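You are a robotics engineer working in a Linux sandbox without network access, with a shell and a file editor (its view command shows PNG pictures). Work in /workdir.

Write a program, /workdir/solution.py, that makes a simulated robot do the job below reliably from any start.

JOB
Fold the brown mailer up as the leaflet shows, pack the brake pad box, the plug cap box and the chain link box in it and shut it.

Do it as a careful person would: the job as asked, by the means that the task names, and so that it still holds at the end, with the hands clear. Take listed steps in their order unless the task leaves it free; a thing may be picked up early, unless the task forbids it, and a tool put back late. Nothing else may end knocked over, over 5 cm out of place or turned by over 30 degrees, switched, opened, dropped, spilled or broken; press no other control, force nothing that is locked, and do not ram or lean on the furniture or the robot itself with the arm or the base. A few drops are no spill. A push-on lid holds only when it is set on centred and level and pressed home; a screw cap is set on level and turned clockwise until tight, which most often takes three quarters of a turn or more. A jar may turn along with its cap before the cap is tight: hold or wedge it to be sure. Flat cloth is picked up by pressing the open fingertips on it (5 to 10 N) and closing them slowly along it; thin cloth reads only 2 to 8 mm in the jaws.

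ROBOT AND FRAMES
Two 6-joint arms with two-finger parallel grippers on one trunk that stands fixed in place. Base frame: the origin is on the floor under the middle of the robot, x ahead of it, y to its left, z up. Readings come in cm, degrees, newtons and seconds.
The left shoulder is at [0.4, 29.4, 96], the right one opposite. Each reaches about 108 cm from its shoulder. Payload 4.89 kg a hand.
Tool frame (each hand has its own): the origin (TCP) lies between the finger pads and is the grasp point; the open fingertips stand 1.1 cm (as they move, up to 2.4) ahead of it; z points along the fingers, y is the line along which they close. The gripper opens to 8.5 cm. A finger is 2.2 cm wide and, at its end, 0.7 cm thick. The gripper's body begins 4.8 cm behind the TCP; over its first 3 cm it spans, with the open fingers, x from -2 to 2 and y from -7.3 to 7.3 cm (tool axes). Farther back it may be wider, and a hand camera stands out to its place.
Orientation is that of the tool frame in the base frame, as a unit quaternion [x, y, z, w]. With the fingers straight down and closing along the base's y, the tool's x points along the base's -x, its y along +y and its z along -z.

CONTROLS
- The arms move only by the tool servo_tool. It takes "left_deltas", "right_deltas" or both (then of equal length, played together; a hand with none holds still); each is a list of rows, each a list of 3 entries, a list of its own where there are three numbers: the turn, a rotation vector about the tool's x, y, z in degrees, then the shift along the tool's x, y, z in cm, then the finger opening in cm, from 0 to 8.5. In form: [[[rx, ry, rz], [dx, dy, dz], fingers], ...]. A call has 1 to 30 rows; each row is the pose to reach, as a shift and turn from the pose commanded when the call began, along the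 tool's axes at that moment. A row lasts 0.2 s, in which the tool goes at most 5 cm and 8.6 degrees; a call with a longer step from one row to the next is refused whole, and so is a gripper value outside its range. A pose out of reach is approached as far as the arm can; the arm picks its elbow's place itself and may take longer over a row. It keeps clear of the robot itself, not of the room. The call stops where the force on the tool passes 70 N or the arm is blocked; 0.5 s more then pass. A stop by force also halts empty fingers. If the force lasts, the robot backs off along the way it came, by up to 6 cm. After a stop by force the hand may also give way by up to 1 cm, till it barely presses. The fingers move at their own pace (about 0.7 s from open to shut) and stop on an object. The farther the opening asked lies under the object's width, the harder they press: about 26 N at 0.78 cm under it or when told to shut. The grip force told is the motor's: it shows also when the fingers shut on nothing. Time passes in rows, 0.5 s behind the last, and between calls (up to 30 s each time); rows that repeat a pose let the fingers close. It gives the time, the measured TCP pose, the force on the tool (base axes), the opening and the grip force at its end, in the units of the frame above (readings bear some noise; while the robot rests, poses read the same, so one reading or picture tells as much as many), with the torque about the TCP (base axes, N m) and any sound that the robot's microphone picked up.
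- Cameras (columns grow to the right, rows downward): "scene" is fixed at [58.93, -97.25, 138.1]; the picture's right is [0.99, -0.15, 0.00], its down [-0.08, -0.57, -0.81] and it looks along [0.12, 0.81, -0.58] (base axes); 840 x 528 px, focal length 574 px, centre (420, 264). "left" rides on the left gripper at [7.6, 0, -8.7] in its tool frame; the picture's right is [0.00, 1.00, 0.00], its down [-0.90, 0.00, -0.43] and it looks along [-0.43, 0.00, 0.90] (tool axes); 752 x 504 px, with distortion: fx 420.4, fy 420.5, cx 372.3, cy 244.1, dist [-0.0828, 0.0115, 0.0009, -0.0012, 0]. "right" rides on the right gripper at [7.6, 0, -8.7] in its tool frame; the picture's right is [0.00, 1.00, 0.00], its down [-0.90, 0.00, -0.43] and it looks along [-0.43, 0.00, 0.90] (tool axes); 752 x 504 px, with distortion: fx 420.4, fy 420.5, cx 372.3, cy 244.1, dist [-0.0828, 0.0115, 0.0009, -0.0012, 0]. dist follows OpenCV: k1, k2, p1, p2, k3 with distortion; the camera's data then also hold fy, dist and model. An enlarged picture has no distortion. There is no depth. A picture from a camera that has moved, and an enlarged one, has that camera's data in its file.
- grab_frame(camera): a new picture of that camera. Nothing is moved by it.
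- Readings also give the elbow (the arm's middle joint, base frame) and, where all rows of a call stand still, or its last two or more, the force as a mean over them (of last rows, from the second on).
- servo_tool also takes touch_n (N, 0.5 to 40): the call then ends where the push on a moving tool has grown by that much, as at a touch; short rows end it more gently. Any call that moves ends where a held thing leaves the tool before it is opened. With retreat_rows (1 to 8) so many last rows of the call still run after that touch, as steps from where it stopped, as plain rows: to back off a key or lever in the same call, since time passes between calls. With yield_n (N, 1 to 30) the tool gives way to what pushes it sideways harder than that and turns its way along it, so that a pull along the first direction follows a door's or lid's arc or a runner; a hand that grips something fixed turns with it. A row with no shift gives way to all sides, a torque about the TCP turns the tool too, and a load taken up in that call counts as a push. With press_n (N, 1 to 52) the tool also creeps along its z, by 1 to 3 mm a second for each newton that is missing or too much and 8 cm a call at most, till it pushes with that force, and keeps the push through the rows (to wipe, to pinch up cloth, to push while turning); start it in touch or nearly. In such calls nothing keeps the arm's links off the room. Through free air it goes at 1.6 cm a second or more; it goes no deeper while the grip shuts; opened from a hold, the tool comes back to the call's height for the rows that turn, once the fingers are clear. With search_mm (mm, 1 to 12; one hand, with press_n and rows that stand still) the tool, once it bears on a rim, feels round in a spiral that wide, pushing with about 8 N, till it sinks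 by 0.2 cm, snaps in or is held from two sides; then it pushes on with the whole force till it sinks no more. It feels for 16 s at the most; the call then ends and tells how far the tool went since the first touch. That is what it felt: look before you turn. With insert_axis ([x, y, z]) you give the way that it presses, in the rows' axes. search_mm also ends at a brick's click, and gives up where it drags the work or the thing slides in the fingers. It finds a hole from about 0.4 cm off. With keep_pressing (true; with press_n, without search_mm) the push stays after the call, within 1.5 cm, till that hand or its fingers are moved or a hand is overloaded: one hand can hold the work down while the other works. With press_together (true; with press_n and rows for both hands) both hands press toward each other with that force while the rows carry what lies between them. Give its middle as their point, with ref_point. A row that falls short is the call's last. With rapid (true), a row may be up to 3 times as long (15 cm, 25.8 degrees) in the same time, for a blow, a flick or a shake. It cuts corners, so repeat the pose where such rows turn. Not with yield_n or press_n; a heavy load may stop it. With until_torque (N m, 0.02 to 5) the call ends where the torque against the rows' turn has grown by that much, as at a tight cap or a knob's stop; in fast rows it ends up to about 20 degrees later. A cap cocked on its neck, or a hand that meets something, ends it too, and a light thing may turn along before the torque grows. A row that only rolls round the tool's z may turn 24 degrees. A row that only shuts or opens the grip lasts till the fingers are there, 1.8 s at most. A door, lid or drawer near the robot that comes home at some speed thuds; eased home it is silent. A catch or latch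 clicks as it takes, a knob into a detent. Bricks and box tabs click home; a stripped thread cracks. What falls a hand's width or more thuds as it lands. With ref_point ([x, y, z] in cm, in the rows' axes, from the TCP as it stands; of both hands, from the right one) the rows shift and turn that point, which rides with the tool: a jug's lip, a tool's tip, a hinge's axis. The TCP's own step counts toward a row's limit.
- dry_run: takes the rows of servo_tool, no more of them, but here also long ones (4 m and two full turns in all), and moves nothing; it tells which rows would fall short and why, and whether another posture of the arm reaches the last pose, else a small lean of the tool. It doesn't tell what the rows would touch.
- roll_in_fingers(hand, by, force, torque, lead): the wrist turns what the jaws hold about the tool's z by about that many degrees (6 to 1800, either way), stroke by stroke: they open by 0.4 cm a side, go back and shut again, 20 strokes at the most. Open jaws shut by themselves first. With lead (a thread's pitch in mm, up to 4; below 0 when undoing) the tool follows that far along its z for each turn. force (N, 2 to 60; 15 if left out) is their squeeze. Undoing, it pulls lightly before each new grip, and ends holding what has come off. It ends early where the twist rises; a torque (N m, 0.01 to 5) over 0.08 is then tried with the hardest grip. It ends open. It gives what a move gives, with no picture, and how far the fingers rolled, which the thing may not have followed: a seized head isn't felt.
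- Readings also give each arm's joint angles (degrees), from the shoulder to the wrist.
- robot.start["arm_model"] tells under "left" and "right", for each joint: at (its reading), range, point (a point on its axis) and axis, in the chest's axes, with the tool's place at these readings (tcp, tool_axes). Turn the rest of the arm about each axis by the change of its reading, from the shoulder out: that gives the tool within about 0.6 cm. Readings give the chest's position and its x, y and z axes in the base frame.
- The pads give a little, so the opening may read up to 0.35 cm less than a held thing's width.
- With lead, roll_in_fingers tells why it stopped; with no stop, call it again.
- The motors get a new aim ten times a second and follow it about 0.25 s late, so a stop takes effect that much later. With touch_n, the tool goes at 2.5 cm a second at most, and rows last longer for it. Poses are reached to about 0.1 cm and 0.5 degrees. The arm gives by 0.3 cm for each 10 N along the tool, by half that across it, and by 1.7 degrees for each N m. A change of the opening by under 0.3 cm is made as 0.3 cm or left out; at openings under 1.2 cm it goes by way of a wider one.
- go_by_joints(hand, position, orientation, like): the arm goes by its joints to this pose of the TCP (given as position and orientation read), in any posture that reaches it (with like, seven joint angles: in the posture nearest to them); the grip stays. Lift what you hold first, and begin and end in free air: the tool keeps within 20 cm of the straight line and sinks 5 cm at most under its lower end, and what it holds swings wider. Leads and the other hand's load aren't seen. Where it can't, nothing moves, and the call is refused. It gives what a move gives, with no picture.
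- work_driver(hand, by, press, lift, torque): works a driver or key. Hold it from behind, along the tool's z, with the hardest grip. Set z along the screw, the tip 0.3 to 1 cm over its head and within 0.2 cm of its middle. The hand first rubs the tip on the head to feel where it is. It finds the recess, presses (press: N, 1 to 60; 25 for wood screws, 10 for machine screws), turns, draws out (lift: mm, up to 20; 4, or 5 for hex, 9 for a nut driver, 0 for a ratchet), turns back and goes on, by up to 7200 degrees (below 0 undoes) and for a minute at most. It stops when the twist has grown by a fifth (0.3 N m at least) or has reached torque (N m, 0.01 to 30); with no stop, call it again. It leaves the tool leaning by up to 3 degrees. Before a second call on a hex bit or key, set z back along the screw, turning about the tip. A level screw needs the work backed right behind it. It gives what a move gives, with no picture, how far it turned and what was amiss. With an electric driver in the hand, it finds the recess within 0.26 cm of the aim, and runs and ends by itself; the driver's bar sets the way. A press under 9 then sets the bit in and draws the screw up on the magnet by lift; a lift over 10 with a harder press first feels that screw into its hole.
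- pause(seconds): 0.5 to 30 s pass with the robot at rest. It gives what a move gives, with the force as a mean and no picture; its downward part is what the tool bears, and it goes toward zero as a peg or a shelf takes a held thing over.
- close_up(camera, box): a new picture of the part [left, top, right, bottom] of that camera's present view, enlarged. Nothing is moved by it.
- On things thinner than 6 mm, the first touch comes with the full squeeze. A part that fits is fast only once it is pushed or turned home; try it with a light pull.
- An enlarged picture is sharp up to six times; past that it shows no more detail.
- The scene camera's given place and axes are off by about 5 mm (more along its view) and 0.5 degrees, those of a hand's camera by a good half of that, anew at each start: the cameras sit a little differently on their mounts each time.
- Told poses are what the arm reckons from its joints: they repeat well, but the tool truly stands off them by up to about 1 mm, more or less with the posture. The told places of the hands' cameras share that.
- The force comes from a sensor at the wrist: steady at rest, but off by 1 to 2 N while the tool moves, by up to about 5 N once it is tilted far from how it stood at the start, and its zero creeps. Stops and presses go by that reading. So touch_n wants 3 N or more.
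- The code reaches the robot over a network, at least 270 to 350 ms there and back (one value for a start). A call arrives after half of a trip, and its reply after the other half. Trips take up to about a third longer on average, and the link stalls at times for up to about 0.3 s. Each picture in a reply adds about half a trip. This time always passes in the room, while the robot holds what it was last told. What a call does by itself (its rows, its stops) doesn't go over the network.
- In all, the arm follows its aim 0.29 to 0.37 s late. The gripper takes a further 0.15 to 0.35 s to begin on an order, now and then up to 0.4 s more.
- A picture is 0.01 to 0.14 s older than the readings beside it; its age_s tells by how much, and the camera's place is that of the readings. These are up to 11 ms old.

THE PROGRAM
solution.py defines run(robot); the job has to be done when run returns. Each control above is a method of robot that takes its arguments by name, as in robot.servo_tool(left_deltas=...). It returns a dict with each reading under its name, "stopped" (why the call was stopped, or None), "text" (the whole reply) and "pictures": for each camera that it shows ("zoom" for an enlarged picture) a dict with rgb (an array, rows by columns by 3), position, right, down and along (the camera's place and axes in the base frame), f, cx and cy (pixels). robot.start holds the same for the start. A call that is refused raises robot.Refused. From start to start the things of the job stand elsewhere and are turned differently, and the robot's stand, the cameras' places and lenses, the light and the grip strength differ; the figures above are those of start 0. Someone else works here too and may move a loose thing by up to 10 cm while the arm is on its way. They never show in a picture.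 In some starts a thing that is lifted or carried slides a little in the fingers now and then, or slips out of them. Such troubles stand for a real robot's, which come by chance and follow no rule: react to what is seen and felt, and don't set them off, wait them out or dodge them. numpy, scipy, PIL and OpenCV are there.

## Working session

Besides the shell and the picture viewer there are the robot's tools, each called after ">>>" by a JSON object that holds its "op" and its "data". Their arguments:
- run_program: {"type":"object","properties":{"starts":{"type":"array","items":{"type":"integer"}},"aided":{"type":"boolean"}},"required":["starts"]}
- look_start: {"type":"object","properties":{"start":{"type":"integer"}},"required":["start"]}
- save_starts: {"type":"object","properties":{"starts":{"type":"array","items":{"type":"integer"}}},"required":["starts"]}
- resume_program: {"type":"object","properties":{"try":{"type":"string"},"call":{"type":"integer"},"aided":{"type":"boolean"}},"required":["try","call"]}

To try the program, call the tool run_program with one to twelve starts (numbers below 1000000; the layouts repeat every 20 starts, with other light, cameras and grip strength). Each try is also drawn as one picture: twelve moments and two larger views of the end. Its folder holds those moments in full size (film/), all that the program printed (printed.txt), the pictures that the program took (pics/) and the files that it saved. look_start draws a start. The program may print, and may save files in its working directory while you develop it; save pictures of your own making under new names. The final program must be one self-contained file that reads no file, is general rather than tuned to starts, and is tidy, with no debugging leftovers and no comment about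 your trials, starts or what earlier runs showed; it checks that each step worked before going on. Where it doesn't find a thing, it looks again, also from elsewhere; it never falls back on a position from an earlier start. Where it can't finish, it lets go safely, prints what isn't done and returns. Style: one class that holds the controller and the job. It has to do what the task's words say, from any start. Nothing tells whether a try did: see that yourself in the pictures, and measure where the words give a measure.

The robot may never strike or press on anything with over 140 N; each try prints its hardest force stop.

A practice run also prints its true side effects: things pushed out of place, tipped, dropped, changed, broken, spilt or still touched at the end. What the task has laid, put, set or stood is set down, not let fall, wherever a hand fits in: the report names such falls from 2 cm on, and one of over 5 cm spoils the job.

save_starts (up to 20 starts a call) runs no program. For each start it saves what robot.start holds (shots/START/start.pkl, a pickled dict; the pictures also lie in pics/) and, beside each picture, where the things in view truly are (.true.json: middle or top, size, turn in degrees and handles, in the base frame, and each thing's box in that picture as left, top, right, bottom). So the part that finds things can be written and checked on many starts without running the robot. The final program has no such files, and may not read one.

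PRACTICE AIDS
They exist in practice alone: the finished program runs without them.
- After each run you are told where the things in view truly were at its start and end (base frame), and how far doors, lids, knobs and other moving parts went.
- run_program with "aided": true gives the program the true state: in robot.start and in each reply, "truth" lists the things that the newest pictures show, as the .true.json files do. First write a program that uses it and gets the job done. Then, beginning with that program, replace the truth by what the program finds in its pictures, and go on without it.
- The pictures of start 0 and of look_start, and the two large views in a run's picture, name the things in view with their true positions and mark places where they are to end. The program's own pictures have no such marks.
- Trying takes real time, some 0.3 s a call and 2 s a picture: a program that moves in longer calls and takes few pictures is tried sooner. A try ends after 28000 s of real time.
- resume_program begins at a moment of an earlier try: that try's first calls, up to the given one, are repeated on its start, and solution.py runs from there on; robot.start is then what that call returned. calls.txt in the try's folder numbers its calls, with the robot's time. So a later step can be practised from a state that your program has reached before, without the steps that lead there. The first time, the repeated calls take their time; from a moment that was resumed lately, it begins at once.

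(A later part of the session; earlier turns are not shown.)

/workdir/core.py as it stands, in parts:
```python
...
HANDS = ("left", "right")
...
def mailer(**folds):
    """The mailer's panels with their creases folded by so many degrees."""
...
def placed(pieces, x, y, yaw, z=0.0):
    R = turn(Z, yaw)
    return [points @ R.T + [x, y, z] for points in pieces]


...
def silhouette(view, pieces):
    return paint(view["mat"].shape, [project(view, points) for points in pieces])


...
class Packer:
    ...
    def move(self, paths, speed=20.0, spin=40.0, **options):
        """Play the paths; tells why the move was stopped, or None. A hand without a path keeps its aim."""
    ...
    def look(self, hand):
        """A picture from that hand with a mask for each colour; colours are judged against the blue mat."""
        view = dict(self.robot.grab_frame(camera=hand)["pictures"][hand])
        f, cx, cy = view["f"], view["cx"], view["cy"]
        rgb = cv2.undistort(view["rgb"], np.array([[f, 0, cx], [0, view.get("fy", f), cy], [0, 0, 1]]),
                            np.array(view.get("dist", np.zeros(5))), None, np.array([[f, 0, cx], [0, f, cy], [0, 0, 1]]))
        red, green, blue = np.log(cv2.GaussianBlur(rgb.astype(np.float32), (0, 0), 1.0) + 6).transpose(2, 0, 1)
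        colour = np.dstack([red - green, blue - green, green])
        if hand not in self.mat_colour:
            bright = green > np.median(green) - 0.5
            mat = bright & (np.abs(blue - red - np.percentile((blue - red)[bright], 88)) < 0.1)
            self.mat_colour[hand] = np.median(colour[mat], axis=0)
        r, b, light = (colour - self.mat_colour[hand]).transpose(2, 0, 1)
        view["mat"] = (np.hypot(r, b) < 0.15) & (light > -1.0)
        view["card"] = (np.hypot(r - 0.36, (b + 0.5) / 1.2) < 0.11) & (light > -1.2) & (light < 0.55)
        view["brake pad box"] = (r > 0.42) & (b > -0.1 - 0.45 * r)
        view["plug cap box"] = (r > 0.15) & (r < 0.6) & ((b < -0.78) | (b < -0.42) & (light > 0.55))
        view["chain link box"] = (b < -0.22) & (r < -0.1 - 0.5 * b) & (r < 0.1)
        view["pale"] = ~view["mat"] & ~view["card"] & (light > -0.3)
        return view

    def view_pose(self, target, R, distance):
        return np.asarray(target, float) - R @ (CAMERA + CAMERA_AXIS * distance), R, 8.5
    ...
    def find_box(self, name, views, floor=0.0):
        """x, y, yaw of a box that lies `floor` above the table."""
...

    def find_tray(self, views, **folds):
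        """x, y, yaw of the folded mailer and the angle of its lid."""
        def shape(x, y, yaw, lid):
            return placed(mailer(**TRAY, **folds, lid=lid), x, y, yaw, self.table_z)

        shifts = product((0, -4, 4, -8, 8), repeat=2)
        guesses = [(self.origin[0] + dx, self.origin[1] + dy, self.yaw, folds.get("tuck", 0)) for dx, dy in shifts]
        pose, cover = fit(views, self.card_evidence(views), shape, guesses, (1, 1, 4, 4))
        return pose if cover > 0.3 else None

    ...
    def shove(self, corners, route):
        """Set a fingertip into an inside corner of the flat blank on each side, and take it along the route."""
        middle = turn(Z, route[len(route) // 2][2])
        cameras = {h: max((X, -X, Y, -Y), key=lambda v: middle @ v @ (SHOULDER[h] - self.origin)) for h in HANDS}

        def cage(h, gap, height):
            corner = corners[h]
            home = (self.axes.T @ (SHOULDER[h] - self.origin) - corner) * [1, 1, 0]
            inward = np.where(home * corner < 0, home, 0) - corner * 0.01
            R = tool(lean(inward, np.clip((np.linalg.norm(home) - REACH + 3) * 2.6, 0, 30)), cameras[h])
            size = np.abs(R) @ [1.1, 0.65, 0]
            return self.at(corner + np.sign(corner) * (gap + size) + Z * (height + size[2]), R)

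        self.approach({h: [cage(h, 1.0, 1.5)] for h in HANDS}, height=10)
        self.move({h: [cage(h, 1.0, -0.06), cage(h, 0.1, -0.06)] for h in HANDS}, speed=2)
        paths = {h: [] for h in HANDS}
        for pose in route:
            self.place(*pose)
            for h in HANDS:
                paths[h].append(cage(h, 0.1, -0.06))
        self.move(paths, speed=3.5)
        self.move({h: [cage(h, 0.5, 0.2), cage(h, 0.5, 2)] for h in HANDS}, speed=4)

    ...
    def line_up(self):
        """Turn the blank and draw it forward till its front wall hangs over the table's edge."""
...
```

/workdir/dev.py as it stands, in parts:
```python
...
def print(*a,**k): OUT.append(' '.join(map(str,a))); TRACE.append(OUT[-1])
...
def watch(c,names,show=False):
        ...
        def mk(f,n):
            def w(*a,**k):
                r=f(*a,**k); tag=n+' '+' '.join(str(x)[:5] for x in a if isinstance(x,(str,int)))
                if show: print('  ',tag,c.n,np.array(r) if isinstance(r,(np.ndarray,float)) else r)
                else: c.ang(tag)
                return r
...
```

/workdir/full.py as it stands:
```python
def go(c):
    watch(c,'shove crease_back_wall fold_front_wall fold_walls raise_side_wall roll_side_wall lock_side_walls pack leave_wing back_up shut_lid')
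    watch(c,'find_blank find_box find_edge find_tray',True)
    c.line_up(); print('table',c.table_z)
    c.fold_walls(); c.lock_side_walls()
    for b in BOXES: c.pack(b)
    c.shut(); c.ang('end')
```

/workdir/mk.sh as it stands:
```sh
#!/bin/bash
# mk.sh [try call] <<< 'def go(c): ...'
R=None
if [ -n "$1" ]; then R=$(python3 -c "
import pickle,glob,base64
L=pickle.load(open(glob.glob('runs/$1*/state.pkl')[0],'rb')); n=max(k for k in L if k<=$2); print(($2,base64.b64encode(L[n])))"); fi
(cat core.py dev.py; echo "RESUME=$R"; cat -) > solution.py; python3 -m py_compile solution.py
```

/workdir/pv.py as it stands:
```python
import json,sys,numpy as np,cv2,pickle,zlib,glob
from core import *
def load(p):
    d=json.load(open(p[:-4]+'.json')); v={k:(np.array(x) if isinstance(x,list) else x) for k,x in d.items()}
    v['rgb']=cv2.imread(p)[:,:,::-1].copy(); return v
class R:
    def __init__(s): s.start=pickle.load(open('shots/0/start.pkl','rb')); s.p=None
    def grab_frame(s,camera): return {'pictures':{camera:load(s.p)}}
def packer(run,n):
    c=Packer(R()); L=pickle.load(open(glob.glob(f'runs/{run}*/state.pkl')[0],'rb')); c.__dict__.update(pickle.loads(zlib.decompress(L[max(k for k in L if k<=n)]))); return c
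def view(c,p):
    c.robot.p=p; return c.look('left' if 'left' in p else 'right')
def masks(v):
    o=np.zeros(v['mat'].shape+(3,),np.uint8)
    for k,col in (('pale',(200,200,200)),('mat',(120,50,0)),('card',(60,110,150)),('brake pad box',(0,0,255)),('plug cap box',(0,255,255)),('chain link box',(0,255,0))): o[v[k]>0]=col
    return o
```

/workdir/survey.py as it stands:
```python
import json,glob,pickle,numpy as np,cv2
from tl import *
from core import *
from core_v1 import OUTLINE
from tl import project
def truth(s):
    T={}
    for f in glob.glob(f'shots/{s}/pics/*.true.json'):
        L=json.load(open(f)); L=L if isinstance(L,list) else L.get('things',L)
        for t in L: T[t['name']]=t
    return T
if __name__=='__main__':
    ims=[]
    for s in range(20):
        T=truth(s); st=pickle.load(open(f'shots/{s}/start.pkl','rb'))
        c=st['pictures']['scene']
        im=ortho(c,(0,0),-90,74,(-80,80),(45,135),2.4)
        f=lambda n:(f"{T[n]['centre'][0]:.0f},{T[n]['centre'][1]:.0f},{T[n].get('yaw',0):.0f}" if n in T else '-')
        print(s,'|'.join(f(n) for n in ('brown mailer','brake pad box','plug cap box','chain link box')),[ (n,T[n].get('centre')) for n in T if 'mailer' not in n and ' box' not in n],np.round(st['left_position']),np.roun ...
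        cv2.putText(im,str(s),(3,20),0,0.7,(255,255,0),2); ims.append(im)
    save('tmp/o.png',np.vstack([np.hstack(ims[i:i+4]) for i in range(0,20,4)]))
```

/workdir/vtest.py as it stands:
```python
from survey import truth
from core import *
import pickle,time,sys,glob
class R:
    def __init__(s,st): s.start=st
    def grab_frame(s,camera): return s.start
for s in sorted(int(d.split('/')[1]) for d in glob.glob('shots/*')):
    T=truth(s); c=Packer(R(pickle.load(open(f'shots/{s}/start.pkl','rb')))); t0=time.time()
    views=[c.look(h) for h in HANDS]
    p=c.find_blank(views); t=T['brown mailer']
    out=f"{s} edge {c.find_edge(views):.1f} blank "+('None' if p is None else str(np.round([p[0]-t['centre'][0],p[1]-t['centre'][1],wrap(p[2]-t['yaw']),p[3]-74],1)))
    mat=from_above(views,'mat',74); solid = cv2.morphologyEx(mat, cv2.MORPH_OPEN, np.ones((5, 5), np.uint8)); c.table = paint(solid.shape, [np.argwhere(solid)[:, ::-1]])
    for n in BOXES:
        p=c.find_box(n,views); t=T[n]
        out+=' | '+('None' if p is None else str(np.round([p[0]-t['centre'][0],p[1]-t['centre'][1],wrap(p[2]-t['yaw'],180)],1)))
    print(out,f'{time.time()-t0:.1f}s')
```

View /workdir/tmp/s.png

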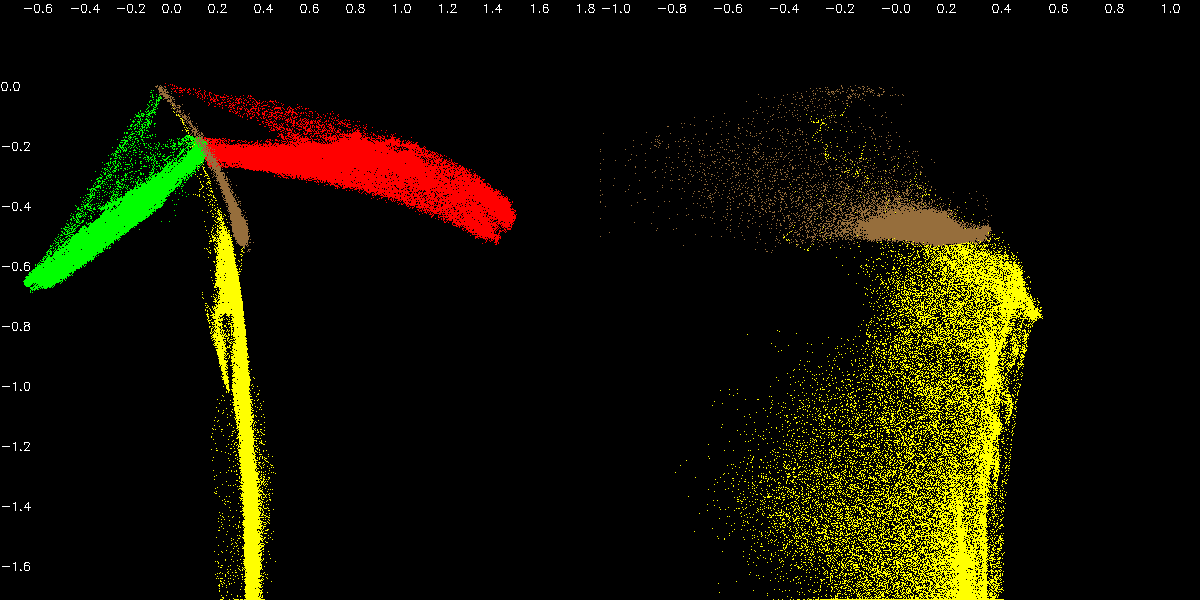

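```bash
cd /workdir && python3 - <<'E'
s=open('core.py').read()
old=s[s.index('        view["mat"] = (np.hypot(r, b) < 0.15)'):s.index('        return view\n\n    def view_pose')]
new='''        yellow = np.exp(2.2 * light) * (1 - np.exp(2.2 * (b + 0.23))) > 1.1  # glare does not change this measure
        view["mat"] = (np.hypot(r, b) < 0.15) & (light > -1.0)
        view["card"] = (np.hypot(r - 0.34, (b + 0.5) / 1.2) < 0.11) & (light > -1.2) & ~yellow
        view["pale"] = ~view["mat"] & ~view["card"] & (light > -0.3)
        for name, mask in (("brake pad box", (r > 0.42) & (b > -0.1 - 0.45 * r)),
                           ("plug cap box", (r > 0.12) & (r < 0.6) & ((b < -0.8) | yellow)),
                           ("chain link box", (b < -0.22) & (r < -0.1 - 0.5 * b) & (r < 0.1))):
            view[name] = cv2.morphologyEx(mask.astype(np.uint8), cv2.MORPH_CLOSE, np.ones((7, 7), np.uint8))
'''
s=s.replace(old,new); open('core.py','w').write(s)
E
python3 - <<'E'
import os; os.chdir('/workdir')
from pv import *
c=packer('029',11)
for k in ('015','023','031','071'):
    v=view(c,f'runs/029_start9/pics/{k}_right.png'); print(c.find_box('plug cap box',[v]))
E
python3 vtest.py | awk '{print}' | cut -c1-130
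```

```text
[ 99.1  -37.2   36.25]
[ 99.    -37.15   35.625]
[ 99.    -37.15   35.625]
[ 99.    -37.15   35.625]
0 edge 58.0 blank [ 0.1  0.2  0.6 -0.2] | [-0.3  0.1  1. ] | [0.7 0.  1.1] | [ 0.3 -0.1  1.1] 0.7s
1 edge 57.8 blank [-0.4 -0.  -1.   0. ] | [-0.2  0.  -0.1] | None | [-0.5  0.4  0.2] 0.5s
2 edge 63.3 blank [ 0.2  0.1 -0.6 -0.5] | [ 0.   0.1 -0.2] | [-0.   0.1 -0.4] | [-0.1  0.1  0.2] 0.7s
3 edge 58.0 blank [ 0.1 -0.4 -0.2 -0.6] | [-0.2 -0.2 -2.6] | [-0.2 -0.4 -1.5] | [-0.3 -0.4 -2.6] 0.6s
4 edge 58.4 blank [-0.  -0.3  0.1  0.8] | [ 0.5 -0.3  0.5] | [ 0.5 -0.1  0.5] | [ 0.3  0.  -1. ] 0.6s
5 edge 57.9 blank [ 0.2  0.4  0.5 -0.4] | [-0.2  0.4  1. ] | [-0.1  0.3 -0.5] | [-0.2  0.2  0.8] 0.4s
6 edge 63.1 blank [ 0.1  0.4 -0.6  0.2] | [0.3 0.5 0.6] | [0.2 0.5 0.2] | [0.  0.2 0.8] 0.5s
7 edge 62.9 blank [-0.5 -0.1  0.1  0.4] | [-0.3 -0.6  2. ] | [-0.  -0.2  0.6] | [0.  0.  2.5] 0.5s
8 edge 62.9 blank [-0.1 -0.   0.2 -0.8] | None | [-0.1 -0.4 -0.5] | [-0.3 -0.4  2.2] 0.4s
9 edge 63.2 blank [ 0.1 -0.3 -0.6 -0.1] | [ 0.3 -0.1 -0.2] | [ 0.1 -0.6 -1. ] | [ 0.  -0.5 -0.4] 0.5s
10 edge 58.1 blank [ 0.1 -0.2 -0.1 -0.3] | [ 0.3 -0.2  0.2] | [-0.2 -0.2 -1.1] | [-0.4 -0.2  0.6] 0.5s
11 edge 58.1 blank [-0.1  0.2 -0.8  0.7] | [ 0.3 -0.2  0.2] | [-0.2  0.4  1. ] | [0.5 0.4 3.2] 0.5s
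12 edge 63.4 blank [ 0.5  0.3 -0.3 -0.2] | [0.2 0.3 1.1] | [ 0.4  0.1 -1. ] | [ 0.4  0.2 -0.5] 0.5s
13 edge 58.0 blank [-0.2  0.  -0.2  0. ] | [-0.1 -0.7  0.5] | None | [-0.1  0.2 -0.2] 0.4s
14 edge 58.0 blank [-0.  -0.2 -0.5  0.1] | [0.4 0.2 0.2] | [-0.4 -0.1 -1.5] | [-0.4 -0.1 -0.2] 0.5s
15 edge 58.0 blank [ 0.1  0.  -0.8  0.2] | [0.5 0.4 0.1] | [-0.1  0.   0.5] | [ 0.  -0.1  0.1] 0.5s
16 edge 62.9 blank [ 0.1  0.1 -0.2 -0.2] | [-0.   0.  -0.5] | [-0.1  0.1  1.2] | [-0.2  0.  -1. ] 0.5s
17 edge 58.4 blank [ 0.2  0.1 -0.5  0.3] | [ 0.4 -0.   0. ] | [ 0.4  0.2 -0.2] | [ 0.1  0.4 -1.5] 0.5s
18 edge 63.1 blank [ 0.  -0.1  0.6 -0.2] | [ 0.1  0.  -0.5] | [ 0.  -0.2 -0.2] | [ 0.  -0.1  0.6] 0.6s
19 edge 58.3 blank [-0.1  0.1 -0.1 -0.2] | [ 0.2 -0.1  0. ] | [-0.2  0.   0.2] | [ 0.   0.  -1.8] 0.6s
20 edge 58.0 blank [ 0.  -0.1  0.8  0.1] | [-0.5 -0.4  0.4] | [ 0.6 -0.2  0.5] | [ 0.3 -0.4  0.5] 0.6s
21 edge 59.1 blank [-0.3 -0.3 -0.2  0.2] | [-0.3 -0.4 -0.8] | [ 0.2 -0.1 -0.2] | [-0.2 -0.4 -1.6] 0.6s
22 edge 62.8 blank [-0.1 -0.4 -1.  -0.6] | [-0.4 -0.5 -0.2] | [-0.7 -0.5  1.5] | [-0.8 -0.3  4. ] 0.6s
23 edge 58.0 blank [-0.1  0.3  0.6  0.1] | [-0.5  0.   3. ] | [0.4 0.  1. ] | [ 0.3  0.4 70.5] 0.6s
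24 edge 58.2 blank [ 0.1 -0.3 -0.1 -0.4] | [-0.1 -0.6 -0.1] | [ 0.2 -0.6 -2. ] | [ 0.  -0.5 -1. ] 0.4s
25 edge 58.0 blank [ 0.  -0.6 -0.1 -0.1] | [ 0.  -0.3 -0.2] | [ 0.  -0.5  0.1] | [ 0.  -0.6 -0.5] 0.4s
26 edge 63.1 blank [-0.3 -0.  -1.   0. ] | [0.3 0.1 0. ] | [-0.4 -0.1  0.2] | [-0.7  0.  -1.1] 0.4s
27 edge 62.9 blank [-0.3  0.   0.1  0. ] | [-0.2 -0.8  0.8] | [-0.2  0.2 -0.6] | [-0.3  0.2  1.2] 0.4s
28 edge 63.1 blank [-0.  -0.1 -0.7  0. ] | [ 0.1 -0.1 -0.6] | [-0.1 -0.1 -0.5] | [-0.4 -0.   1. ] 0.5s
29 edge 63.0 blank [-0.  -0.4 -0.8 -0.2] | [ 0.  -0.3 -0.2] | [-0.7 -0.3 -1. ] | [-0.2 -0.1 -1. ] 0.5s
30 edge 58.1 blank [ 0.1 -0.2  0.   0. ] | [ 0.6  0.2 -1. ] | [-0.4 -0.4  0.8] | [ 0.1 -0.3 -1. ] 0.4s
31 edge 57.7 blank [-0.4 -0.4 -0.6  0. ] | [-0.2 -0.6  0.2] | [-0.4  0.1 -4. ] | [-0.8 -0.1  1.4] 0.6s
32 edge 62.9 blank [ 0.  -0.   0.9 -0.1] | [-0.5 -0.3  1.1] | [ 0.4 -0.1  4.6] | [ 0.2 -0.1  0.8] 0.6s
33 edge 58.3 blank [ 0.5 -0.1  0.1 -0.8] | [-0.2 -0.4  0.5] | None | [ 0.4 -0.2  0.4] 0.7s
34 edge 57.9 blank [-0.3 -0.2 -0.1 -0.1] | [-0.3 -0.5  0.2] | [-0.7  0.2  0.4] | None 0.5s
35 edge 58.1 blank [ 0.1  0.2 -0.3  0.1] | [0.1 0.1 0.8] | [ 0.   0.2 -0.1] | [ 0.1  0.2 -0.5] 0.5s
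36 edge 62.8 blank [-0.5 -0.  -0.4 -0.1] | [-0.4  0.  -0.5] | [-0.1 -0.3  0.6] | [-0.3 -0.4 -1. ] 0.5s
37 edge 58.1 blank [ 0.2 -0.3  0.2  0. ] | [-0.2 -0.2 -0.6] | [ 0.6 -0.5 -1.5] | [ 0.4 -0.2 -0.9] 0.5s
38 edge 63.2 blank [-0.1 -0.3  0.6 -0.1] | [ 0.2 -0.3  0.1] | [ 0.2  0.  -0.2] | [ 0.2 -0.1 -0.6] 0.6s
39 edge 58.0 blank [-0.2 -0.1 -0.2 -0.1] | [0. 0. 0.] | [ 0.1 -0.  -0.4] | [-0.   0.   0.8] 0.7s
40 edge 58.1 blank [-0.2 -0.1  0.   0.5] | None | [0.1 0.  1.8] | [-0.1  0.2  0.5] 0.7s
41 edge 58.2 blank [-0.1  0.2 -0.1 -0.5] | [-0.2  0.2 -1.4] | [ 0.5 -0.4  3.5] | [ 0.3 -0.6 -0.4] 0.7s
42 edge 62.8 blank [-0.5 -0.1 -0.6  0.2] | [-0.4 -0.7 -1.5] | [-0.2  0.1 -0.4] | [-0.2  0.  -1. ] 0.6s
43 edge 58.0 blank [-0.2  0.5 -0.4  0. ] | [ 0.2  0.5 -0.8] | [-0.2  0.3  3.5] | [0.  0.6 3.6] 0.6s
44 edge 58.2 blank [ 0.1 -0.3 -0.4 -0.5] | None | [-0.1 -0.4  0.5] | [-0.1 -0.7 -1. ] 0.6s
45 edge 58.4 blank [ 0.2 -0.3  0.5 -0.1] | [ 0.   0.  -0.2] | [ 0.6 -0.1 -0.5] | [ 0.5 -0.4  1.4] 0.5s
46 edge 63.0 blank [-0.2 -0.1 -0.4 -0.2] | [-0.2 -0.1 -0.6] | [-0.2 -0.3  0.2] | [-0.4 -0.1 -1.1] 0.6s
47 edge 63.0 blank [-0.2 -0.2  0.1  0.2] | [ 0.5 -0.2  2. ] | [-0.1 -0.1  0. ] | [  0.3  -0.6 -12.5] 0.7s
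48 edge 63.0 blank [ 0.2  0.2 -0.3 -0.4] | [ 0.1  0.1 -0.6] | [-0.3  0.   0.1] | [-0.5  0.   1.6] 0.6s
49 edge 63.4 blank [ 0.2  0.  -1.1 -0.1] | [ 0.7 -0.1 -1.5] | [ 0.3 -0.2 -1. ] | [0.  0.1 0.2] 0.7s
50 edge 58.0 blank [-0.   0.1 -0.3 -0.2] | [0.3 0.2 0.2] | [-0.4  0.2  2. ] | [-0.4  0.1 -1. ] 0.6s
51 edge 58.3 blank [-0.1 -0.3 -0.4  0. ] | [0.2 0.1 1.5] | [-0.1 -0.  -0.2] | [ 0.  -0.2  1.4] 0.6s
52 edge 63.2 blank [ 0.   0.2 -0.2  0.5] | [0.2 0.  0.5] | [ 0.8  0.  -0.4] | [0.4 0.3 0.8] 0.7s
53 edge 57.9 blank [-0.  -0.1 -0.1 -0.8] | [-0.5 -0.2  0.5] | None | [-0.3  0.1  0.4] 0.5s
54 edge 58.1 blank [-0.1 -0.5 -0.1 -0.1] | [-0.1 -0.7 -1. ] | [-0.3 -0.6  2.2] | [-0.1 -0.3  1. ] 0.4s
55 edge 57.8 blank [-0.1  0.3  0.1 -0.3] | None | [-0.3  0.2 -0.1] | [-0.2  0.  -0.5] 0.6s
56 edge 62.8 blank [-0.4  0.1 -0.2  0. ] | None | [-0.2  0.  -2.5] | [-0.4 -0.2 -1. ] 0.6s
57 edge 59.2 blank [ 0.1 -0.1 -0.2  0.1] | [ 0.  -0.4  0. ] | [ 0.4 -0.1  1. ] | [ 0.2  0.1 -0.9] 0.5s
58 edge 63.1 blank [-0.1  0.2  1.   0. ] | [-0.1  0.2  0.8] | [0.2 0.5 0.4] | [0.1 0.4 0.6] 0.4s
59 edge 58.0 blank [-0.2  0.2 -0.2 -0.4] | [-0.2  0.2  0.6] | [ 0.2 -0.2  4.6] | [ 0.2 -0.2  0.1] 0.5s
```

```bash
cd /workdir && ./mk.sh < full.py
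```

```text
(no output)
```

>>> {"op": "run_program", "data": {"starts": [9], "aided": true}}

```text
start 9: the program ran to its end; ended at 610 s after 216 calls; force stops 0; side effects: none; picture: runs/032_start9/film.png
truly, at the start (base frame, cm): brown mailer middle [72.3, -11.1, 74.1], turned -89.0 degrees; brake pad box middle [83.0, 23.7, 74.8], turned 144.0 degrees; brown mailer inside top [72.7, -11.1, 74.3], turned -89.0 degrees; plug cap box middle [98.9, -36.7, 74.8], turned 36.0 degrees; chain link box middle [69.7, -45.1, 74.8], turned 106.0 degrees; brown mailer left inner wall middle [72.2, 8.7, 74.1], turned to 0.0 degrees (shut 90.0, open 0.0); brown mailer left wall top middle [72.2, 5.1, 74.1], turned to 0.0 degrees (shut 90.0, open 0.0); brown mailer left front ear middle [63.5, 0.4, 74.1], turned to -0.0 degrees (shut 90.0, open 0.0); brown mailer left outer wall middle [72.2, 1.5, 74.1], turned to -0.0 degrees (shut 90.0, open 0.0); brown mailer left back ear middle [81.0, 0.5, 74.1], turned to 0.0 degrees (shut 90.0, open 0.0); brown mailer front wall middle [63.5, -11.1, 74.1], turned to -0.0 degrees (shut 90.0, open 0.0); brown mailer right inner wall middle [72.5, -30.8, 74.1], turned to 0.0 degrees (shut 90.0, open 0.0); brown mailer right wall top middle [72.5, -27.2, 74.1], turned to 0.0 degrees (shut 90.0, open 0.0); brown mailer left lid wing middle [89.9, -0.3, 74.1], turned to 0.0 degrees (shut 90.0, open 0.0); brown mailer back wall middle [81.3, -11.0, 74.1], turned to -0.0 degrees (shut 90.0, open 0.0); brown mailer right front ear middle [63.7, -22.6, 74.1], turned to -0.0 degrees (shut 90.0, open 0.0)
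truly, at the end (base frame, cm): brown mailer middle [71.1, 0.1, 74.1], turned -90.0 degrees; brake pad box middle [71.3, 2.2, 75.1], turned -179.0 degrees; brown mailer inside top [71.5, 0.1, 74.3], turned -90.0 degrees; plug cap box middle [71.6, -2.9, 75.1], turned 1.0 degrees; chain link box middle [71.5, 2.0, 76.8], turned -180.0 degrees; brown mailer left wall top middle [71.1, 9.1, 80.7], turned to 81.5 degrees (shut 90.0, open 0.0); brown mailer right wall top middle [71.2, -8.9, 80.7], turned to 81.5 degrees (shut 90.0, open 0.0)
truly, parts that move: brown mailer left inner wall turns from 90 (shut) to 0 (open) degrees: 0 at the start, 0 to 109.9 on the way, 97.8 at the end; brown mailer left wall top turns from 90 (shut) to 0 (open) degrees: 0 at the start, -0.5 to 98.6 on the way, 81.5 at the end; brown mailer left front ear turns from 90 (shut) to 0 (open) degrees: -0 at the start, -56.1 to 169.9 on the way, 89.5 at the end; brown mailer left outer wall turns from 90 (shut) to 0 (open) degrees: -0 at the start, -0 to 90.3 on the way, 89.6 at the end; brown mailer left back ear turns from 90 (shut) to 0 (open) degrees: 0 at the start, -36.2 to 172 on the way, 89.5 at the end; brown mailer front wall turns from 90 (shut) to 0 (open) degrees: -0 at the start, -0 to 154.5 on the way, 89.2 at the end; brown mailer right inner wall turns from 90 (shut) to 0 (open) degrees: 0 at the start, 0 to 110 on the way, 97.8 at the end; brown mailer right wall top turns from 90 (shut) to 0 (open) degrees: 0 at the start, 0 to 99.4 on the way, 81.5 at the end
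```

```bash
cd /workdir; cat $(ls -d runs/* | tail -1)/log.txt
```

```text
   find_blank  3 [ 72.5  -11.44 270.06  73.69]
   find_edge  9 63.25000000000033
   find_box brake 9 [ 83.2   23.4  146.25]
   find_box plug  9 [ 99.   -37.2   36.25]
   find_box chain 9 [ 69.65 -45.3  107.5 ]
   find_box plug  11 [ 99.   -37.15  35.62]
   find_box brake 22 [ 83.15  23.55 143.12]
   find_blank  34 [ 72.5  -11.44 270.25  73.71]
   find_box brake 34 [85.1  30.6  -1.25]
   find_box plug  34 [ 92.   -37.45   0.  ]
   find_box chain 34 [ 69.65 -45.3  108.12]
  [shove ] #39  pose [ 72.5   -0.1  -90.31] tilt 0 off [0.1  0.04] -0.3
  [shove ] #44  pose [ 65.3   0.  -90. ] tilt 0 off [0.   0.05] 0.0
   find_blank  47 [ 65.5   -0.31 269.69  73.77]
table 74.02056900911876
  [crease_back_wall ] #67 B=85 lBE=-19 rBE=-19 pose [ 65.1   0.1 -90. ] tilt 0 off [-0.1  -0.15] 0.0
  [fold_front_wall ] #79 B=84 F=87 lBE=-19 lFE=-28 rBE=-19 rFE=-28 pose [ 65.2   0.1 -89. ] tilt 0 off [-0.1  -0.05] 1.0
  [fold_walls ] #106 B=86 F=88 lFE=90 rBE=88 rFE=90 pose [ 65.2    0.1  -89.38] tilt 0 off [-0.1  -0.05] 0.6
  [raise_side_wall left] #109 B=85 F=88 lFE=90 lI=4 lO=84 lT=5 rBE=88 rFE=90 pose [ 65.4    0.1  -90.31] tilt 0 off [-0.1   0.15] -0.3
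   >> 112 roll_side_wall heard: click, click
  [roll_side_wall left] #114 F=88 lBE=90 lFE=90 lI=99 lO=90 lT=81 rBE=88 rFE=90 pose [ 65.3   0.1 -90. ] tilt 0 off [-0.1   0.05] 0.0
  [raise_side_wall right] #120 F=88 lBE=90 lFE=90 lI=99 lO=90 lT=81 rFE=90 rI=4 rO=84 rT=5 pose [ 65.4   -0.1  -89.69] tilt 0 off [0.1  0.15] 0.3
   >> 123 roll_side_wall heard: click, click
  [roll_side_wall right] #125 F=89 lBE=90 lFE=90 lI=99 lO=90 lT=81 rBE=90 rFE=90 rI=100 rO=90 rT=81 pose [ 65.3    0.   -89.69] tilt 0 off [0.   0.05] 0.3
  [lock_side_walls ] #130 lT=81 rT=81 pose [ 71.3   0.  -90. ] tilt 0 off [0.   0.05] 0.0
   find_box brake 132 [85.   30.9  -0.62]
   find_tray  138 [ 71.38  -0.06 -90.25  -3.25]
   find_box brake 144 [72.1   1.8  -0.62]
  [pack brake] #147 lT=81 rT=81 pose [ 71.3   0.  -90. ] tilt 0 off [0.   0.05] 0.0 brake[-1.8   0.25  1.08]0
   find_box plug  149 [ 92.05 -37.3    0.62]
   find_tray  155 [ 71.31  -0.5  -90.     2.  ]
   find_box plug  161 [71.95 -3.45  1.25]
  [pack plug ] #164 lT=81 rT=81 pose [ 71.3   0.  -90. ] tilt 0 off [0.   0.05] 0.0 plug [2.9  0.45 1.08]1
   find_box chain 166 [ 69.45 -45.25 106.25]
   find_tray  173 [ 71.31  -0.5  -90.25   2.25]
   find_box chain 179 [ 71.55   1.55 107.5 ]
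  [pack chain] #182 lT=81 rT=81 pose [ 71.3   0.  -90. ] tilt 0 off [0.   0.05] 0.0 chain[-2.    0.45  2.78]0
   find_tray  185 [ 71.44  -0.37 -90.    -0.25]
  [leave_wing right] #200 B=90 lI=98 lW=172 lO=90 lT=82 rI=98 rW=96 rO=90 rT=81 pose [ 71.5    0.1  -89.69] tilt 0 off [-0.1   0.25] 0.3
  [leave_wing left] #207 B=90 lI=98 lW=104 lO=90 lT=82 Lid=5 rI=98 rW=96 rO=90 rT=81 Tuck=114 pose [ 71.6    0.1  -89.69] tilt 0 off [-0.1   0.35] 0.3
  [back_up left] #210 B=90 F=90 lI=98 lW=103 lO=90 lT=82 Lid=4 rI=98 rW=96 rT=82 Tuck=115 pose [ 71.4   0.1 -89. ] tilt 0 off [-0.1   0.15] 1.0
  [shut_lid right] #213 B=91 F=89 lI=98 lW=103 lO=90 lT=82 Lid=91 rI=98 rW=96 rT=82 Tuck=88 pose [ 71.1   0.1 -90. ] tilt 0 off [-0.1  -0.15] 0.0
  [end] #216 lT=82 rT=82 pose [ 71.1   0.1 -90. ] tilt 0 off [-0.1  -0.15] 0.0
```

View /workdir/runs/032_start9/film.png

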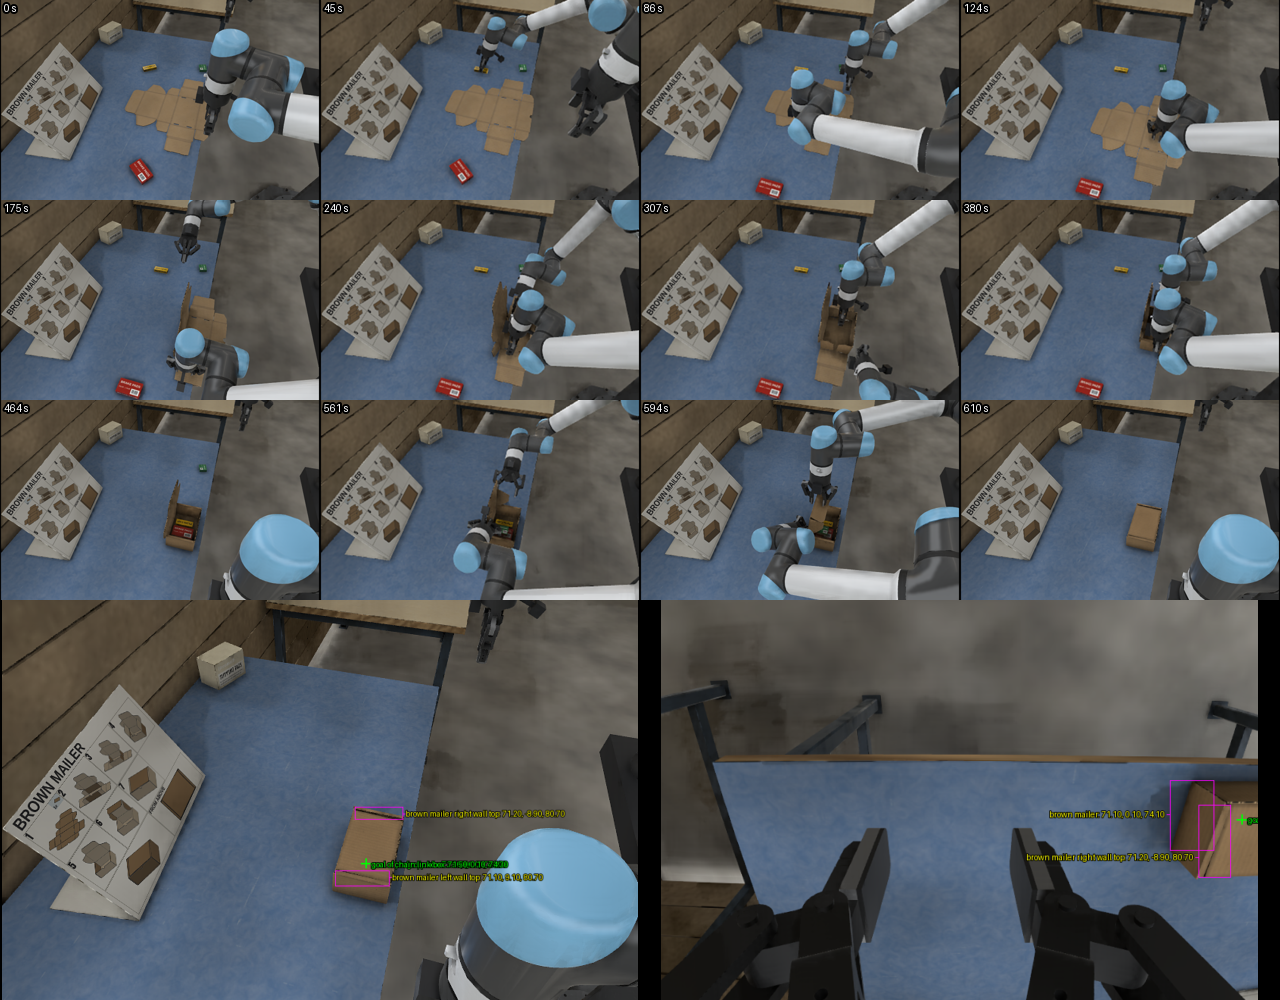

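```bash
cd /workdir && grep -v '^  ' runs/032_start9/trace.txt | sed 's/ e g/ g/g; s/  */ /g' | awk '{printf "%s;  ", $0} NR%2==0{print ""}' | cut -c1-230; ls runs/032_start9/pics | wc -l; ls -la --time-style=full-iso runs/032_start9/pics | awk '{print $7,$9}' | grep png | sed -n '1p;10p;20p;30p;40p;50p'; ls runs
```

```text
1 overview |l F[-0.4 -0.3 0.2] g8.52 |r F[ 0.3 -0.3 -0.5] g8.52;  4 feel_table |l F[ 0.2 -0.6 0.4] g0.0;  
5 feel_table |l F[0.5 0.2 1.1] g0.0;  6 feel_table |l F[-0.1 -0.7 0.1] g8.52 |r F[ 0.6 0.2 -0.7] g8.52;  
7 feel_table |r F[ 0.2 -0.4 -0.3] g0.0;  8 feel_table |r F[0.1 0.1 0.7] g0.0;  
9 feel_table |l F[-0. -0.3 0.3] g8.52 |r F[-0.3 0.4 -1.1] g8.52;  10 pick |r F[-0.6 0.6 -0.5] g5.43;  
12 pick |r F[-0.2 0.5 -0.5] g5.43;  13 pick |r F[ 0. 0. -0.3] g5.43;  
14 pick |r F[ 0.4 -0. -0.6] g2.79;  15 pick |r F[-0.3 0.4 -1.4] g2.79;  
16 carry |r F[ 0.3 -0.5 -0.9] g2.79;  17 set_down |r F[-0.3 -1. 1.3] g2.79;  
18 set_down |l F[-0.2 -0.3 0.4] g8.52 |r F[-0. -0.1 -0.8] g3.52;  19 set_down |r F[ 0.3 -0.2 -0.8] g3.52;  
20 rest |r F[ 0.5 0.2 -0.4] g3.52;  21 pick |l F[ 0.1 -0.6 0.8] g7.84;  
23 pick |l F[ 0.7 -0.1 0.6] g7.84;  24 pick |l F[ 0.4 -0.2 0.5] g7.84;  
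25 pick |l F[ 0.1 -0.4 0.2] g5.2;  26 pick |l F[ 0.6 -0. -1.6] g5.2;  
27 carry |l F[ 0.6 -0.2 -0.7] g5.2;  28 set_down |l F[ 0.2 -0.3 1.3] g5.2;  
29 set_down |l F[ 0.5 -0.3 0. ] g5.95 |r F[ 0. 0.3 -0.1] g3.48;  30 set_down |l F[ 0.3 -0.5 0.4] g5.95;  
31 rest |l F[-0.2 0.3 0. ] g5.95;  32 overview |l F[-0. -0.2 0.6] g8.52 |r F[-0.1 0.1 -0.2] g8.52;  
35 shove |l F[0.3 0.1 0.6] g0.0 |r F[ 0.1 -0.3 -0.2] g0.0;  36 shove |l F[-2.6 2.7 2.7] g0.0 |r F[ 1.7 -3.1 2.6] g0.0;  
37 shove |l F[ 2.2 -0.3 2.7] g0.0 |r F[ 0.4 -0.6 -0.1] g0.0;  38 shove |l F[ 0.6 0.2 -0.2] g0.0 |r F[-0.7 -0.2 -0.6] g0.0;  
40 shove |l F[1.3 0.3 0.3] g0.0 |r F[-0.8 0.5 0.2] g0.0;  41 shove |l F[-0.5 1.8 2.2] g0.0 |r F[0.7 0.7 1.7] g0.0;  
42 shove |l F[-0.1 2.4 3.4] g0.0 |r F[2. 0.6 2.7] g0.0;  43 shove |l F[ 1.1 -0.1 -0.5] g0.0 |r F[-0.1 -0.6 -0.3] g0.0;  
45 overview |l F[0.2 0.3 0. ] g8.52 |r F[ 0.1 -0.1 0. ] g8.52;  table 74.02056900911876;  
48 rest |l F[0.3 0.4 0.2] g8.52 |r F[-0. -0.5 0.2] g8.52;  49 hold |l F[0.7 0.3 0.1] g5.04;  
50 hold |l F[ 1.8 -0.4 19.6] g5.2;  51 tip_blank |l F[-1.2 -7.3 21.7] g5.24;  
52 raise_back_wall |r F[-0.4 1.1 -0.7] g0.0;  53 tip_blank |l F[ 2.3 1.1 18.2] g5.2;  
54 raise_back_wall |r F[-0.5 0.3 -0.6] g0.0;  55 release |l F[ 0.3 -0.1 -0.4] g4.97;  
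56 release |l F[ 0.8 -0. -0.5] g4.97 |r F[-0.6 0.4 -1.1] g0.0;  57 hold |l F[1.1 0.7 0.2] g4.97;  
58 hold |l F[ 4.6 -1.9 28.2] g5.32;  59 crease_back_wall |r F[-1.3 1.3 1.7] g0.0;  
60 crease_back_wall |r F[-1.2 9.2 17.3] g0.0;  61 insist |r F[ 1.7 10. 29.6] g0.0;  
62 insist |r F[ 4.2 4. 32.9] g0.0;  63 crease_back_wall |r F[-1.1 -0.3 -1.1] g0.0;  
64 crease_back_wall |r F[-0.9 0.1 -1.5] g0.0;  65 release |l F[ 0.1 0.4 -0.2] g4.97;  
66 release |l F[ 0.1 0.7 -0.6] g4.97 |r F[-1.3 0.7 -1.2] g0.0;  68 hold |l F[ 0.2 -0.3 0.5] g8.52;  
69 hold |l F[ 0.8 1.3 26. ] g8.55;  70 rest |r F[-0.1 0. -0.8] g0.0;  
71 fold_front_wall |r F[ 1. -0.3 -0.4] g0.0;  72 fold_front_wall |r F[-0.7 -2.5 0.3] g0.0;  
73 fold_front_wall |r F[-0.1 -9.1 8.3] g0.0;  74 insist |r F[ 2.8 -8.4 7.6] g0.0;  
75 insist |r F[ 2. -3.3 3.1] g0.0;  76 insist |r F[ 1.6 -1.3 2.9] g0.0;  
77 fold_front_wall |r F[ 0.4 0.6 -0.6] g0.0;  78 fold_front_wall |r F[ 0.8 -0.5 -1.5] g0.0;  
80 fold_ear |r F[-0.5 -0.5 -0.6] g0.0;  81 fold_ear |r F[ 0.9 0.7 -0.5] g0.0;  
82 fold_ear |r F[-0.9 0.3 -0.5] g0.0;  83 fold_ear |r F[-1.2 0. -0.9] g0.0;  
84 fold_ear |r F[-1.2 0.4 -1.1] g0.0;  85 fold_ear |r F[-0. -1.3 -0.5] g0.0;  
86 fold_ear |r F[-1. -0.4 -1. ] g0.0;  87 fold_ear |r F[-0.7 0.1 -1. ] g0.0;  
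88 release |l F[ 0.3 -0.1 -0.9] g8.52;  89 rest |l F[ 0.7 0.1 -0.1] g8.52;  
90 hold |r F[-0.7 -0.5 -0.1] g7.05;  91 hold |r F[-0.1 -1.4 22.9] g7.32;  
92 fold_ear |l F[-0.7 0.8 0.5] g0.0;  93 fold_ear |l F[-1.7 1.9 1.5] g0.0;  
94 fold_ear |l F[-0.8 0.7 1.5] g0.0;  95 fold_ear |l F[-0.6 0.9 0.9] g0.0;  
96 fold_ear |l F[-1.2 0.9 1.6] g0.0;  97 fold_ear |l F[-2.3 -1.3 1.2] g0.0;  
98 fold_ear |l F[-0.4 0.2 0.9] g0.0;  99 fold_ear |l F[-1. 1.1 0.9] g0.0;  
100 right_wall |l F[-0.7 0.9 1. ] g0.0;  101 right_wall |l F[-0.6 1.1 1. ] g0.0;  
102 right_wall |l F[-0.3 0.8 1.3] g0.0;  103 right_wall |l F[-1.2 0.4 2.1] g0.0;  
104 right_wall |l F[-0.6 1.1 2.2] g0.0;  105 right_wall |l F[-1.5 1. 1.4] g0.0;  
107 raise_side_wall |l F[-1.2 -0.7 2.9] g0.0;  108 raise_side_wall |l F[-0.8 -0.1 -0.1] g0.0;  
110 roll_side_wall |l F[-0.2 0.4 2.6] g4.52;  111 squeeze |l F[-2.6 -0.7 3.7] g0.92;  
112 roll_side_wall |l F[-3.5 -1.3 12.6] g0.92;  113 roll_side_wall |l F[-2.7 -0.6 11.7] g0.92;  
115 release |r F[ 0.6 -1. -0.4] g7.09;  116 release |l F[-3.2 -1.4 11.4] g0.92 |r F[ 0.2 -0.5 -0.8] g7.09;  
117 lock_side_walls |r F[ 0.2 -0.4 -0.7] g7.09;  118 raise_side_wall |r F[ 1. 0.1 -0.8] g0.0;  
119 raise_side_wall |r F[ 1. -1. -0.2] g0.0;  121 roll_side_wall |r F[ 0.6 -0.7 2.2] g4.56;  
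122 squeeze |r F[ 4.1 -1.1 4.4] g0.92;  123 roll_side_wall |r F[ 2.4 -2.4 14.1] g0.96;  
124 roll_side_wall |r F[ 2. -1.6 13.3] g0.92;  126 move_box_in |l F[0.1 0.3 0.9] g0.92 |r F[-0.3 -0.8 -1.3] g0.92;  
127 move_box_in |l F[ 0.3 -0.7 0.2] g0.92 |r F[ 0.4 -0.8 -1. ] g0.92;  128 let_go |l F[0.8 0.1 0.2] g2.24 |r F[ 0.2 -0.7 -0.2] g2.16;  
129 rest |l F[0.7 0.7 0.3] g2.24 |r F[-0. -0.8 -0.3] g2.16;  131 pick |l F[ 0.5 -0.1 0.9] g7.8;  
133 pick |l F[0.1 0.2 0.9] g7.8;  134 pick |l F[ 0.2 -0.1 1.1] g7.8;  
135 pick |l F[0. 0.2 1.5] g5.2;  136 pick |l F[ 0.6 0.2 -1.7] g5.2;  
137 carry |l F[ 0. 0.1 -0.7] g5.2;  139 carry |l F[ 0.3 0.2 -0.6] g5.2;  
140 set_down |l F[0.2 0.4 1.6] g5.2;  141 set_down |l F[ 0.3 0.7 -0.2] g5.95 |r F[ 0.2 -0.7 -0.1] g2.16;  
142 set_down |l F[ 0.1 -0. 0.2] g5.95;  143 pack |l F[0.2 0.4 0.5] g8.52;  
145 pack |l F[ 0.1 -0.1 -0.1] g8.52;  146 rest |l F[0.9 0.8 0.5] g8.52;  
148 pick |r F[ 0.2 -0.9 -0.4] g5.36;  150 pick |r F[-0.3 -0.7 -0.5] g5.36;  
151 pick |r F[ 0.3 -0.7 0.2] g5.36;  152 pick |r F[ 0.3 -0.6 0.6] g2.79;  
153 pick |r F[ 0.1 -0.5 -1.3] g2.79;  154 carry |r F[ 0.4 -0.9 -0.8] g2.79;  
156 carry |r F[-0.2 -0.9 -0.7] g2.79;  157 set_down |r F[ 0.7 -0.4 0.2] g2.79;  
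158 set_down |l F[ 0.6 -0. 0.3] g8.52 |r F[-0.1 -0.6 -0.7] g3.52;  159 set_down |r F[ 0.1 -0.4 -1.2] g3.52;  
160 pack |r F[ 0.3 -0.8 -0.4] g8.48;  162 pack |r F[ 0.6 -0.6 -0.4] g8.48;  
163 rest |r F[ 0.4 -0.7 -0.6] g8.48;  165 pick |r F[ 0.3 -0.8 0.1] g6.6;  
167 pick |r F[ 0.4 -0.9 -0.2] g6.6;  168 pick |r F[-0. -0.6 0.3] g6.6;  
169 pick |r F[-0.3 -0.6 0.9] g4.0;  170 pick |r F[ 0.5 -1.1 -0.9] g4.0;  
171 carry |r F[ 0.2 -0.4 -1. ] g4.0;  172 carry |r F[-0.2 -0.6 -1. ] g4.0;  
174 carry |r F[ 0.3 -0.6 -0.6] g4.0;  175 set_down |r F[-0.3 -1. 0.6] g4.0;  
176 set_down |l F[0. 0.1 0.1] g8.52 |r F[ 0.1 -0.8 -1.2] g4.72;  177 set_down |r F[ 0.7 -0.4 -0.5] g4.72;  
178 pack |r F[-0. -1.1 0. ] g8.52;  180 pack |r F[ 0.1 -0.9 -0.2] g8.52;  
181 rest |r F[-0.3 -0.2 0. ] g8.52;  183 overview |l F[0.1 0.5 0.3] g8.52 |r F[ 0.2 -0.4 -0.7] g8.52;  
186 rest |l F[1.1 0.4 0.3] g8.52 |r F[-0. -1. -0.6] g8.48;  187 pinch_side_wall |r F[ 0.2 -0.7 0.2] g3.0;  
188 pinch_side_wall |r F[-0.1 -0.8 -0.2] g0.96;  189 fold_wing |l F[-1.4 1.5 1.5] g3.64;  
190 fold_wing |l F[-2.9 1.1 1.7] g3.68;  191 squeeze |l F[ 0.1 -0.6 1.9] g0.81;  
192 let_go |r F[-0.1 -0.4 -0.7] g2.24;  193 shut |r F[ 0.2 -1.2 -0.7] g2.24;  
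194 fold_wing |r F[-0.8 -0.2 -1.2] g3.64;  195 fold_wing |r F[ 2.3 1.4 -0.9] g3.68;  
196 squeeze |r F[ 0.7 -0.1 -1.1] g0.75;  197 leave_wing |r F[-0.9 -0.4 -1.4] g7.36;  
198 leave_wing |r F[-0.7 -0.5 -1.2] g7.36;  199 leave_wing |r F[-0.9 -0.6 -1.5] g7.36;  
201 fold_tuck |r F[-0.2 -1.1 -0.4] g3.87;  202 fold_tuck |r F[-0.3 -0.9 -0.9] g3.87;  
203 fold_tuck |r F[0.8 2.6 6.5] g4.08;  204 leave_wing |l F[-0.4 -0.5 0.9] g1.92;  
205 leave_wing |l F[-0.5 1. 1.5] g7.36 |r F[ 0.1 -1.4 3.3] g3.93;  206 leave_wing |l F[-0.5 0.8 0.9] g7.36;  
208 back_up |l F[0.3 0.9 0.7] g0.0;  209 back_up |l F[0.3 4.4 1.1] g0.0;  
211 shut_lid |r F[0.7 0.1 2.3] g4.91;  212 shut_lid |r F[ 0.5 -1.2 -0.7] g4.88;  
214 shut |l F[0.2 1.2 0. ] g0.0;  215 rest |l F[0.7 0.6 0.4] g0.0 |r F[ 0.3 -0.8 -0.5] g4.88;  
80
00:00:00.000000000 000_left.png
00:00:00.000000000 052_scene.png
00:00:00.000000000 157_scene.png
00:00:00.000000000 200_right.png
00:00:00.000000000 253_scene.png
002_start3
003_start3
004_start9
005_start3
006_start3
007_start15
008_start15
009_start9
010_start9
011_start9
012_start9
013_start9
014_start9
015_start9
016_start9
017_start9
018_start9
019_start9
020_start9
021_start9
022_start9
023_start9
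024_start9
025_start9
026_start9
027_start9
028_start9
029_start9
032_start9
```

```bash
cd /workdir && cp core.py core_v2.py && python3 - <<'E'
s=open('core.py').read()
s=s.replace('''    def find_tray(self, views, **folds):''','''    def mismatch(self, views, **folds):
        """The share of the card and mat in view that contradicts where the mailer is thought to be."""
        pieces = placed(mailer(**folds), *self.origin[:2], self.yaw, self.table_z)
        wrong = sum(np.where(silhouette(view, pieces), view["mat"], 0).sum() for view in views)
        return wrong / max(sum(silhouette(view, pieces).sum() for view in views), 1)

    def find_tray(self, views, **folds):''')
s=s.replace('''        self.move({h: [cage(h, 1.0, -0.06), cage(h, 0.1, -0.06)] for h in HANDS}, speed=2)
''','''        self.mismatch([self.look(h) for h in HANDS])
        self.move({h: [cage(h, 1.0, -0.06), cage(h, 0.1, -0.06)] for h in HANDS}, speed=2)
''')
open('core.py','w').write(s)
s=open('dev.py').read()
s=s.replace("isinstance(r,(np.ndarray,float))","isinstance(r,(np.ndarray,))")
open('dev.py','w').write(s)
E
./mk.sh <<'E'
def go(c):
    import time
    watch(c,'shove')
    watch(c,'find_blank find_box find_edge mismatch',True)
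    c.line_up(); print('table',c.table_z)
E
```

```text
(no output)
```

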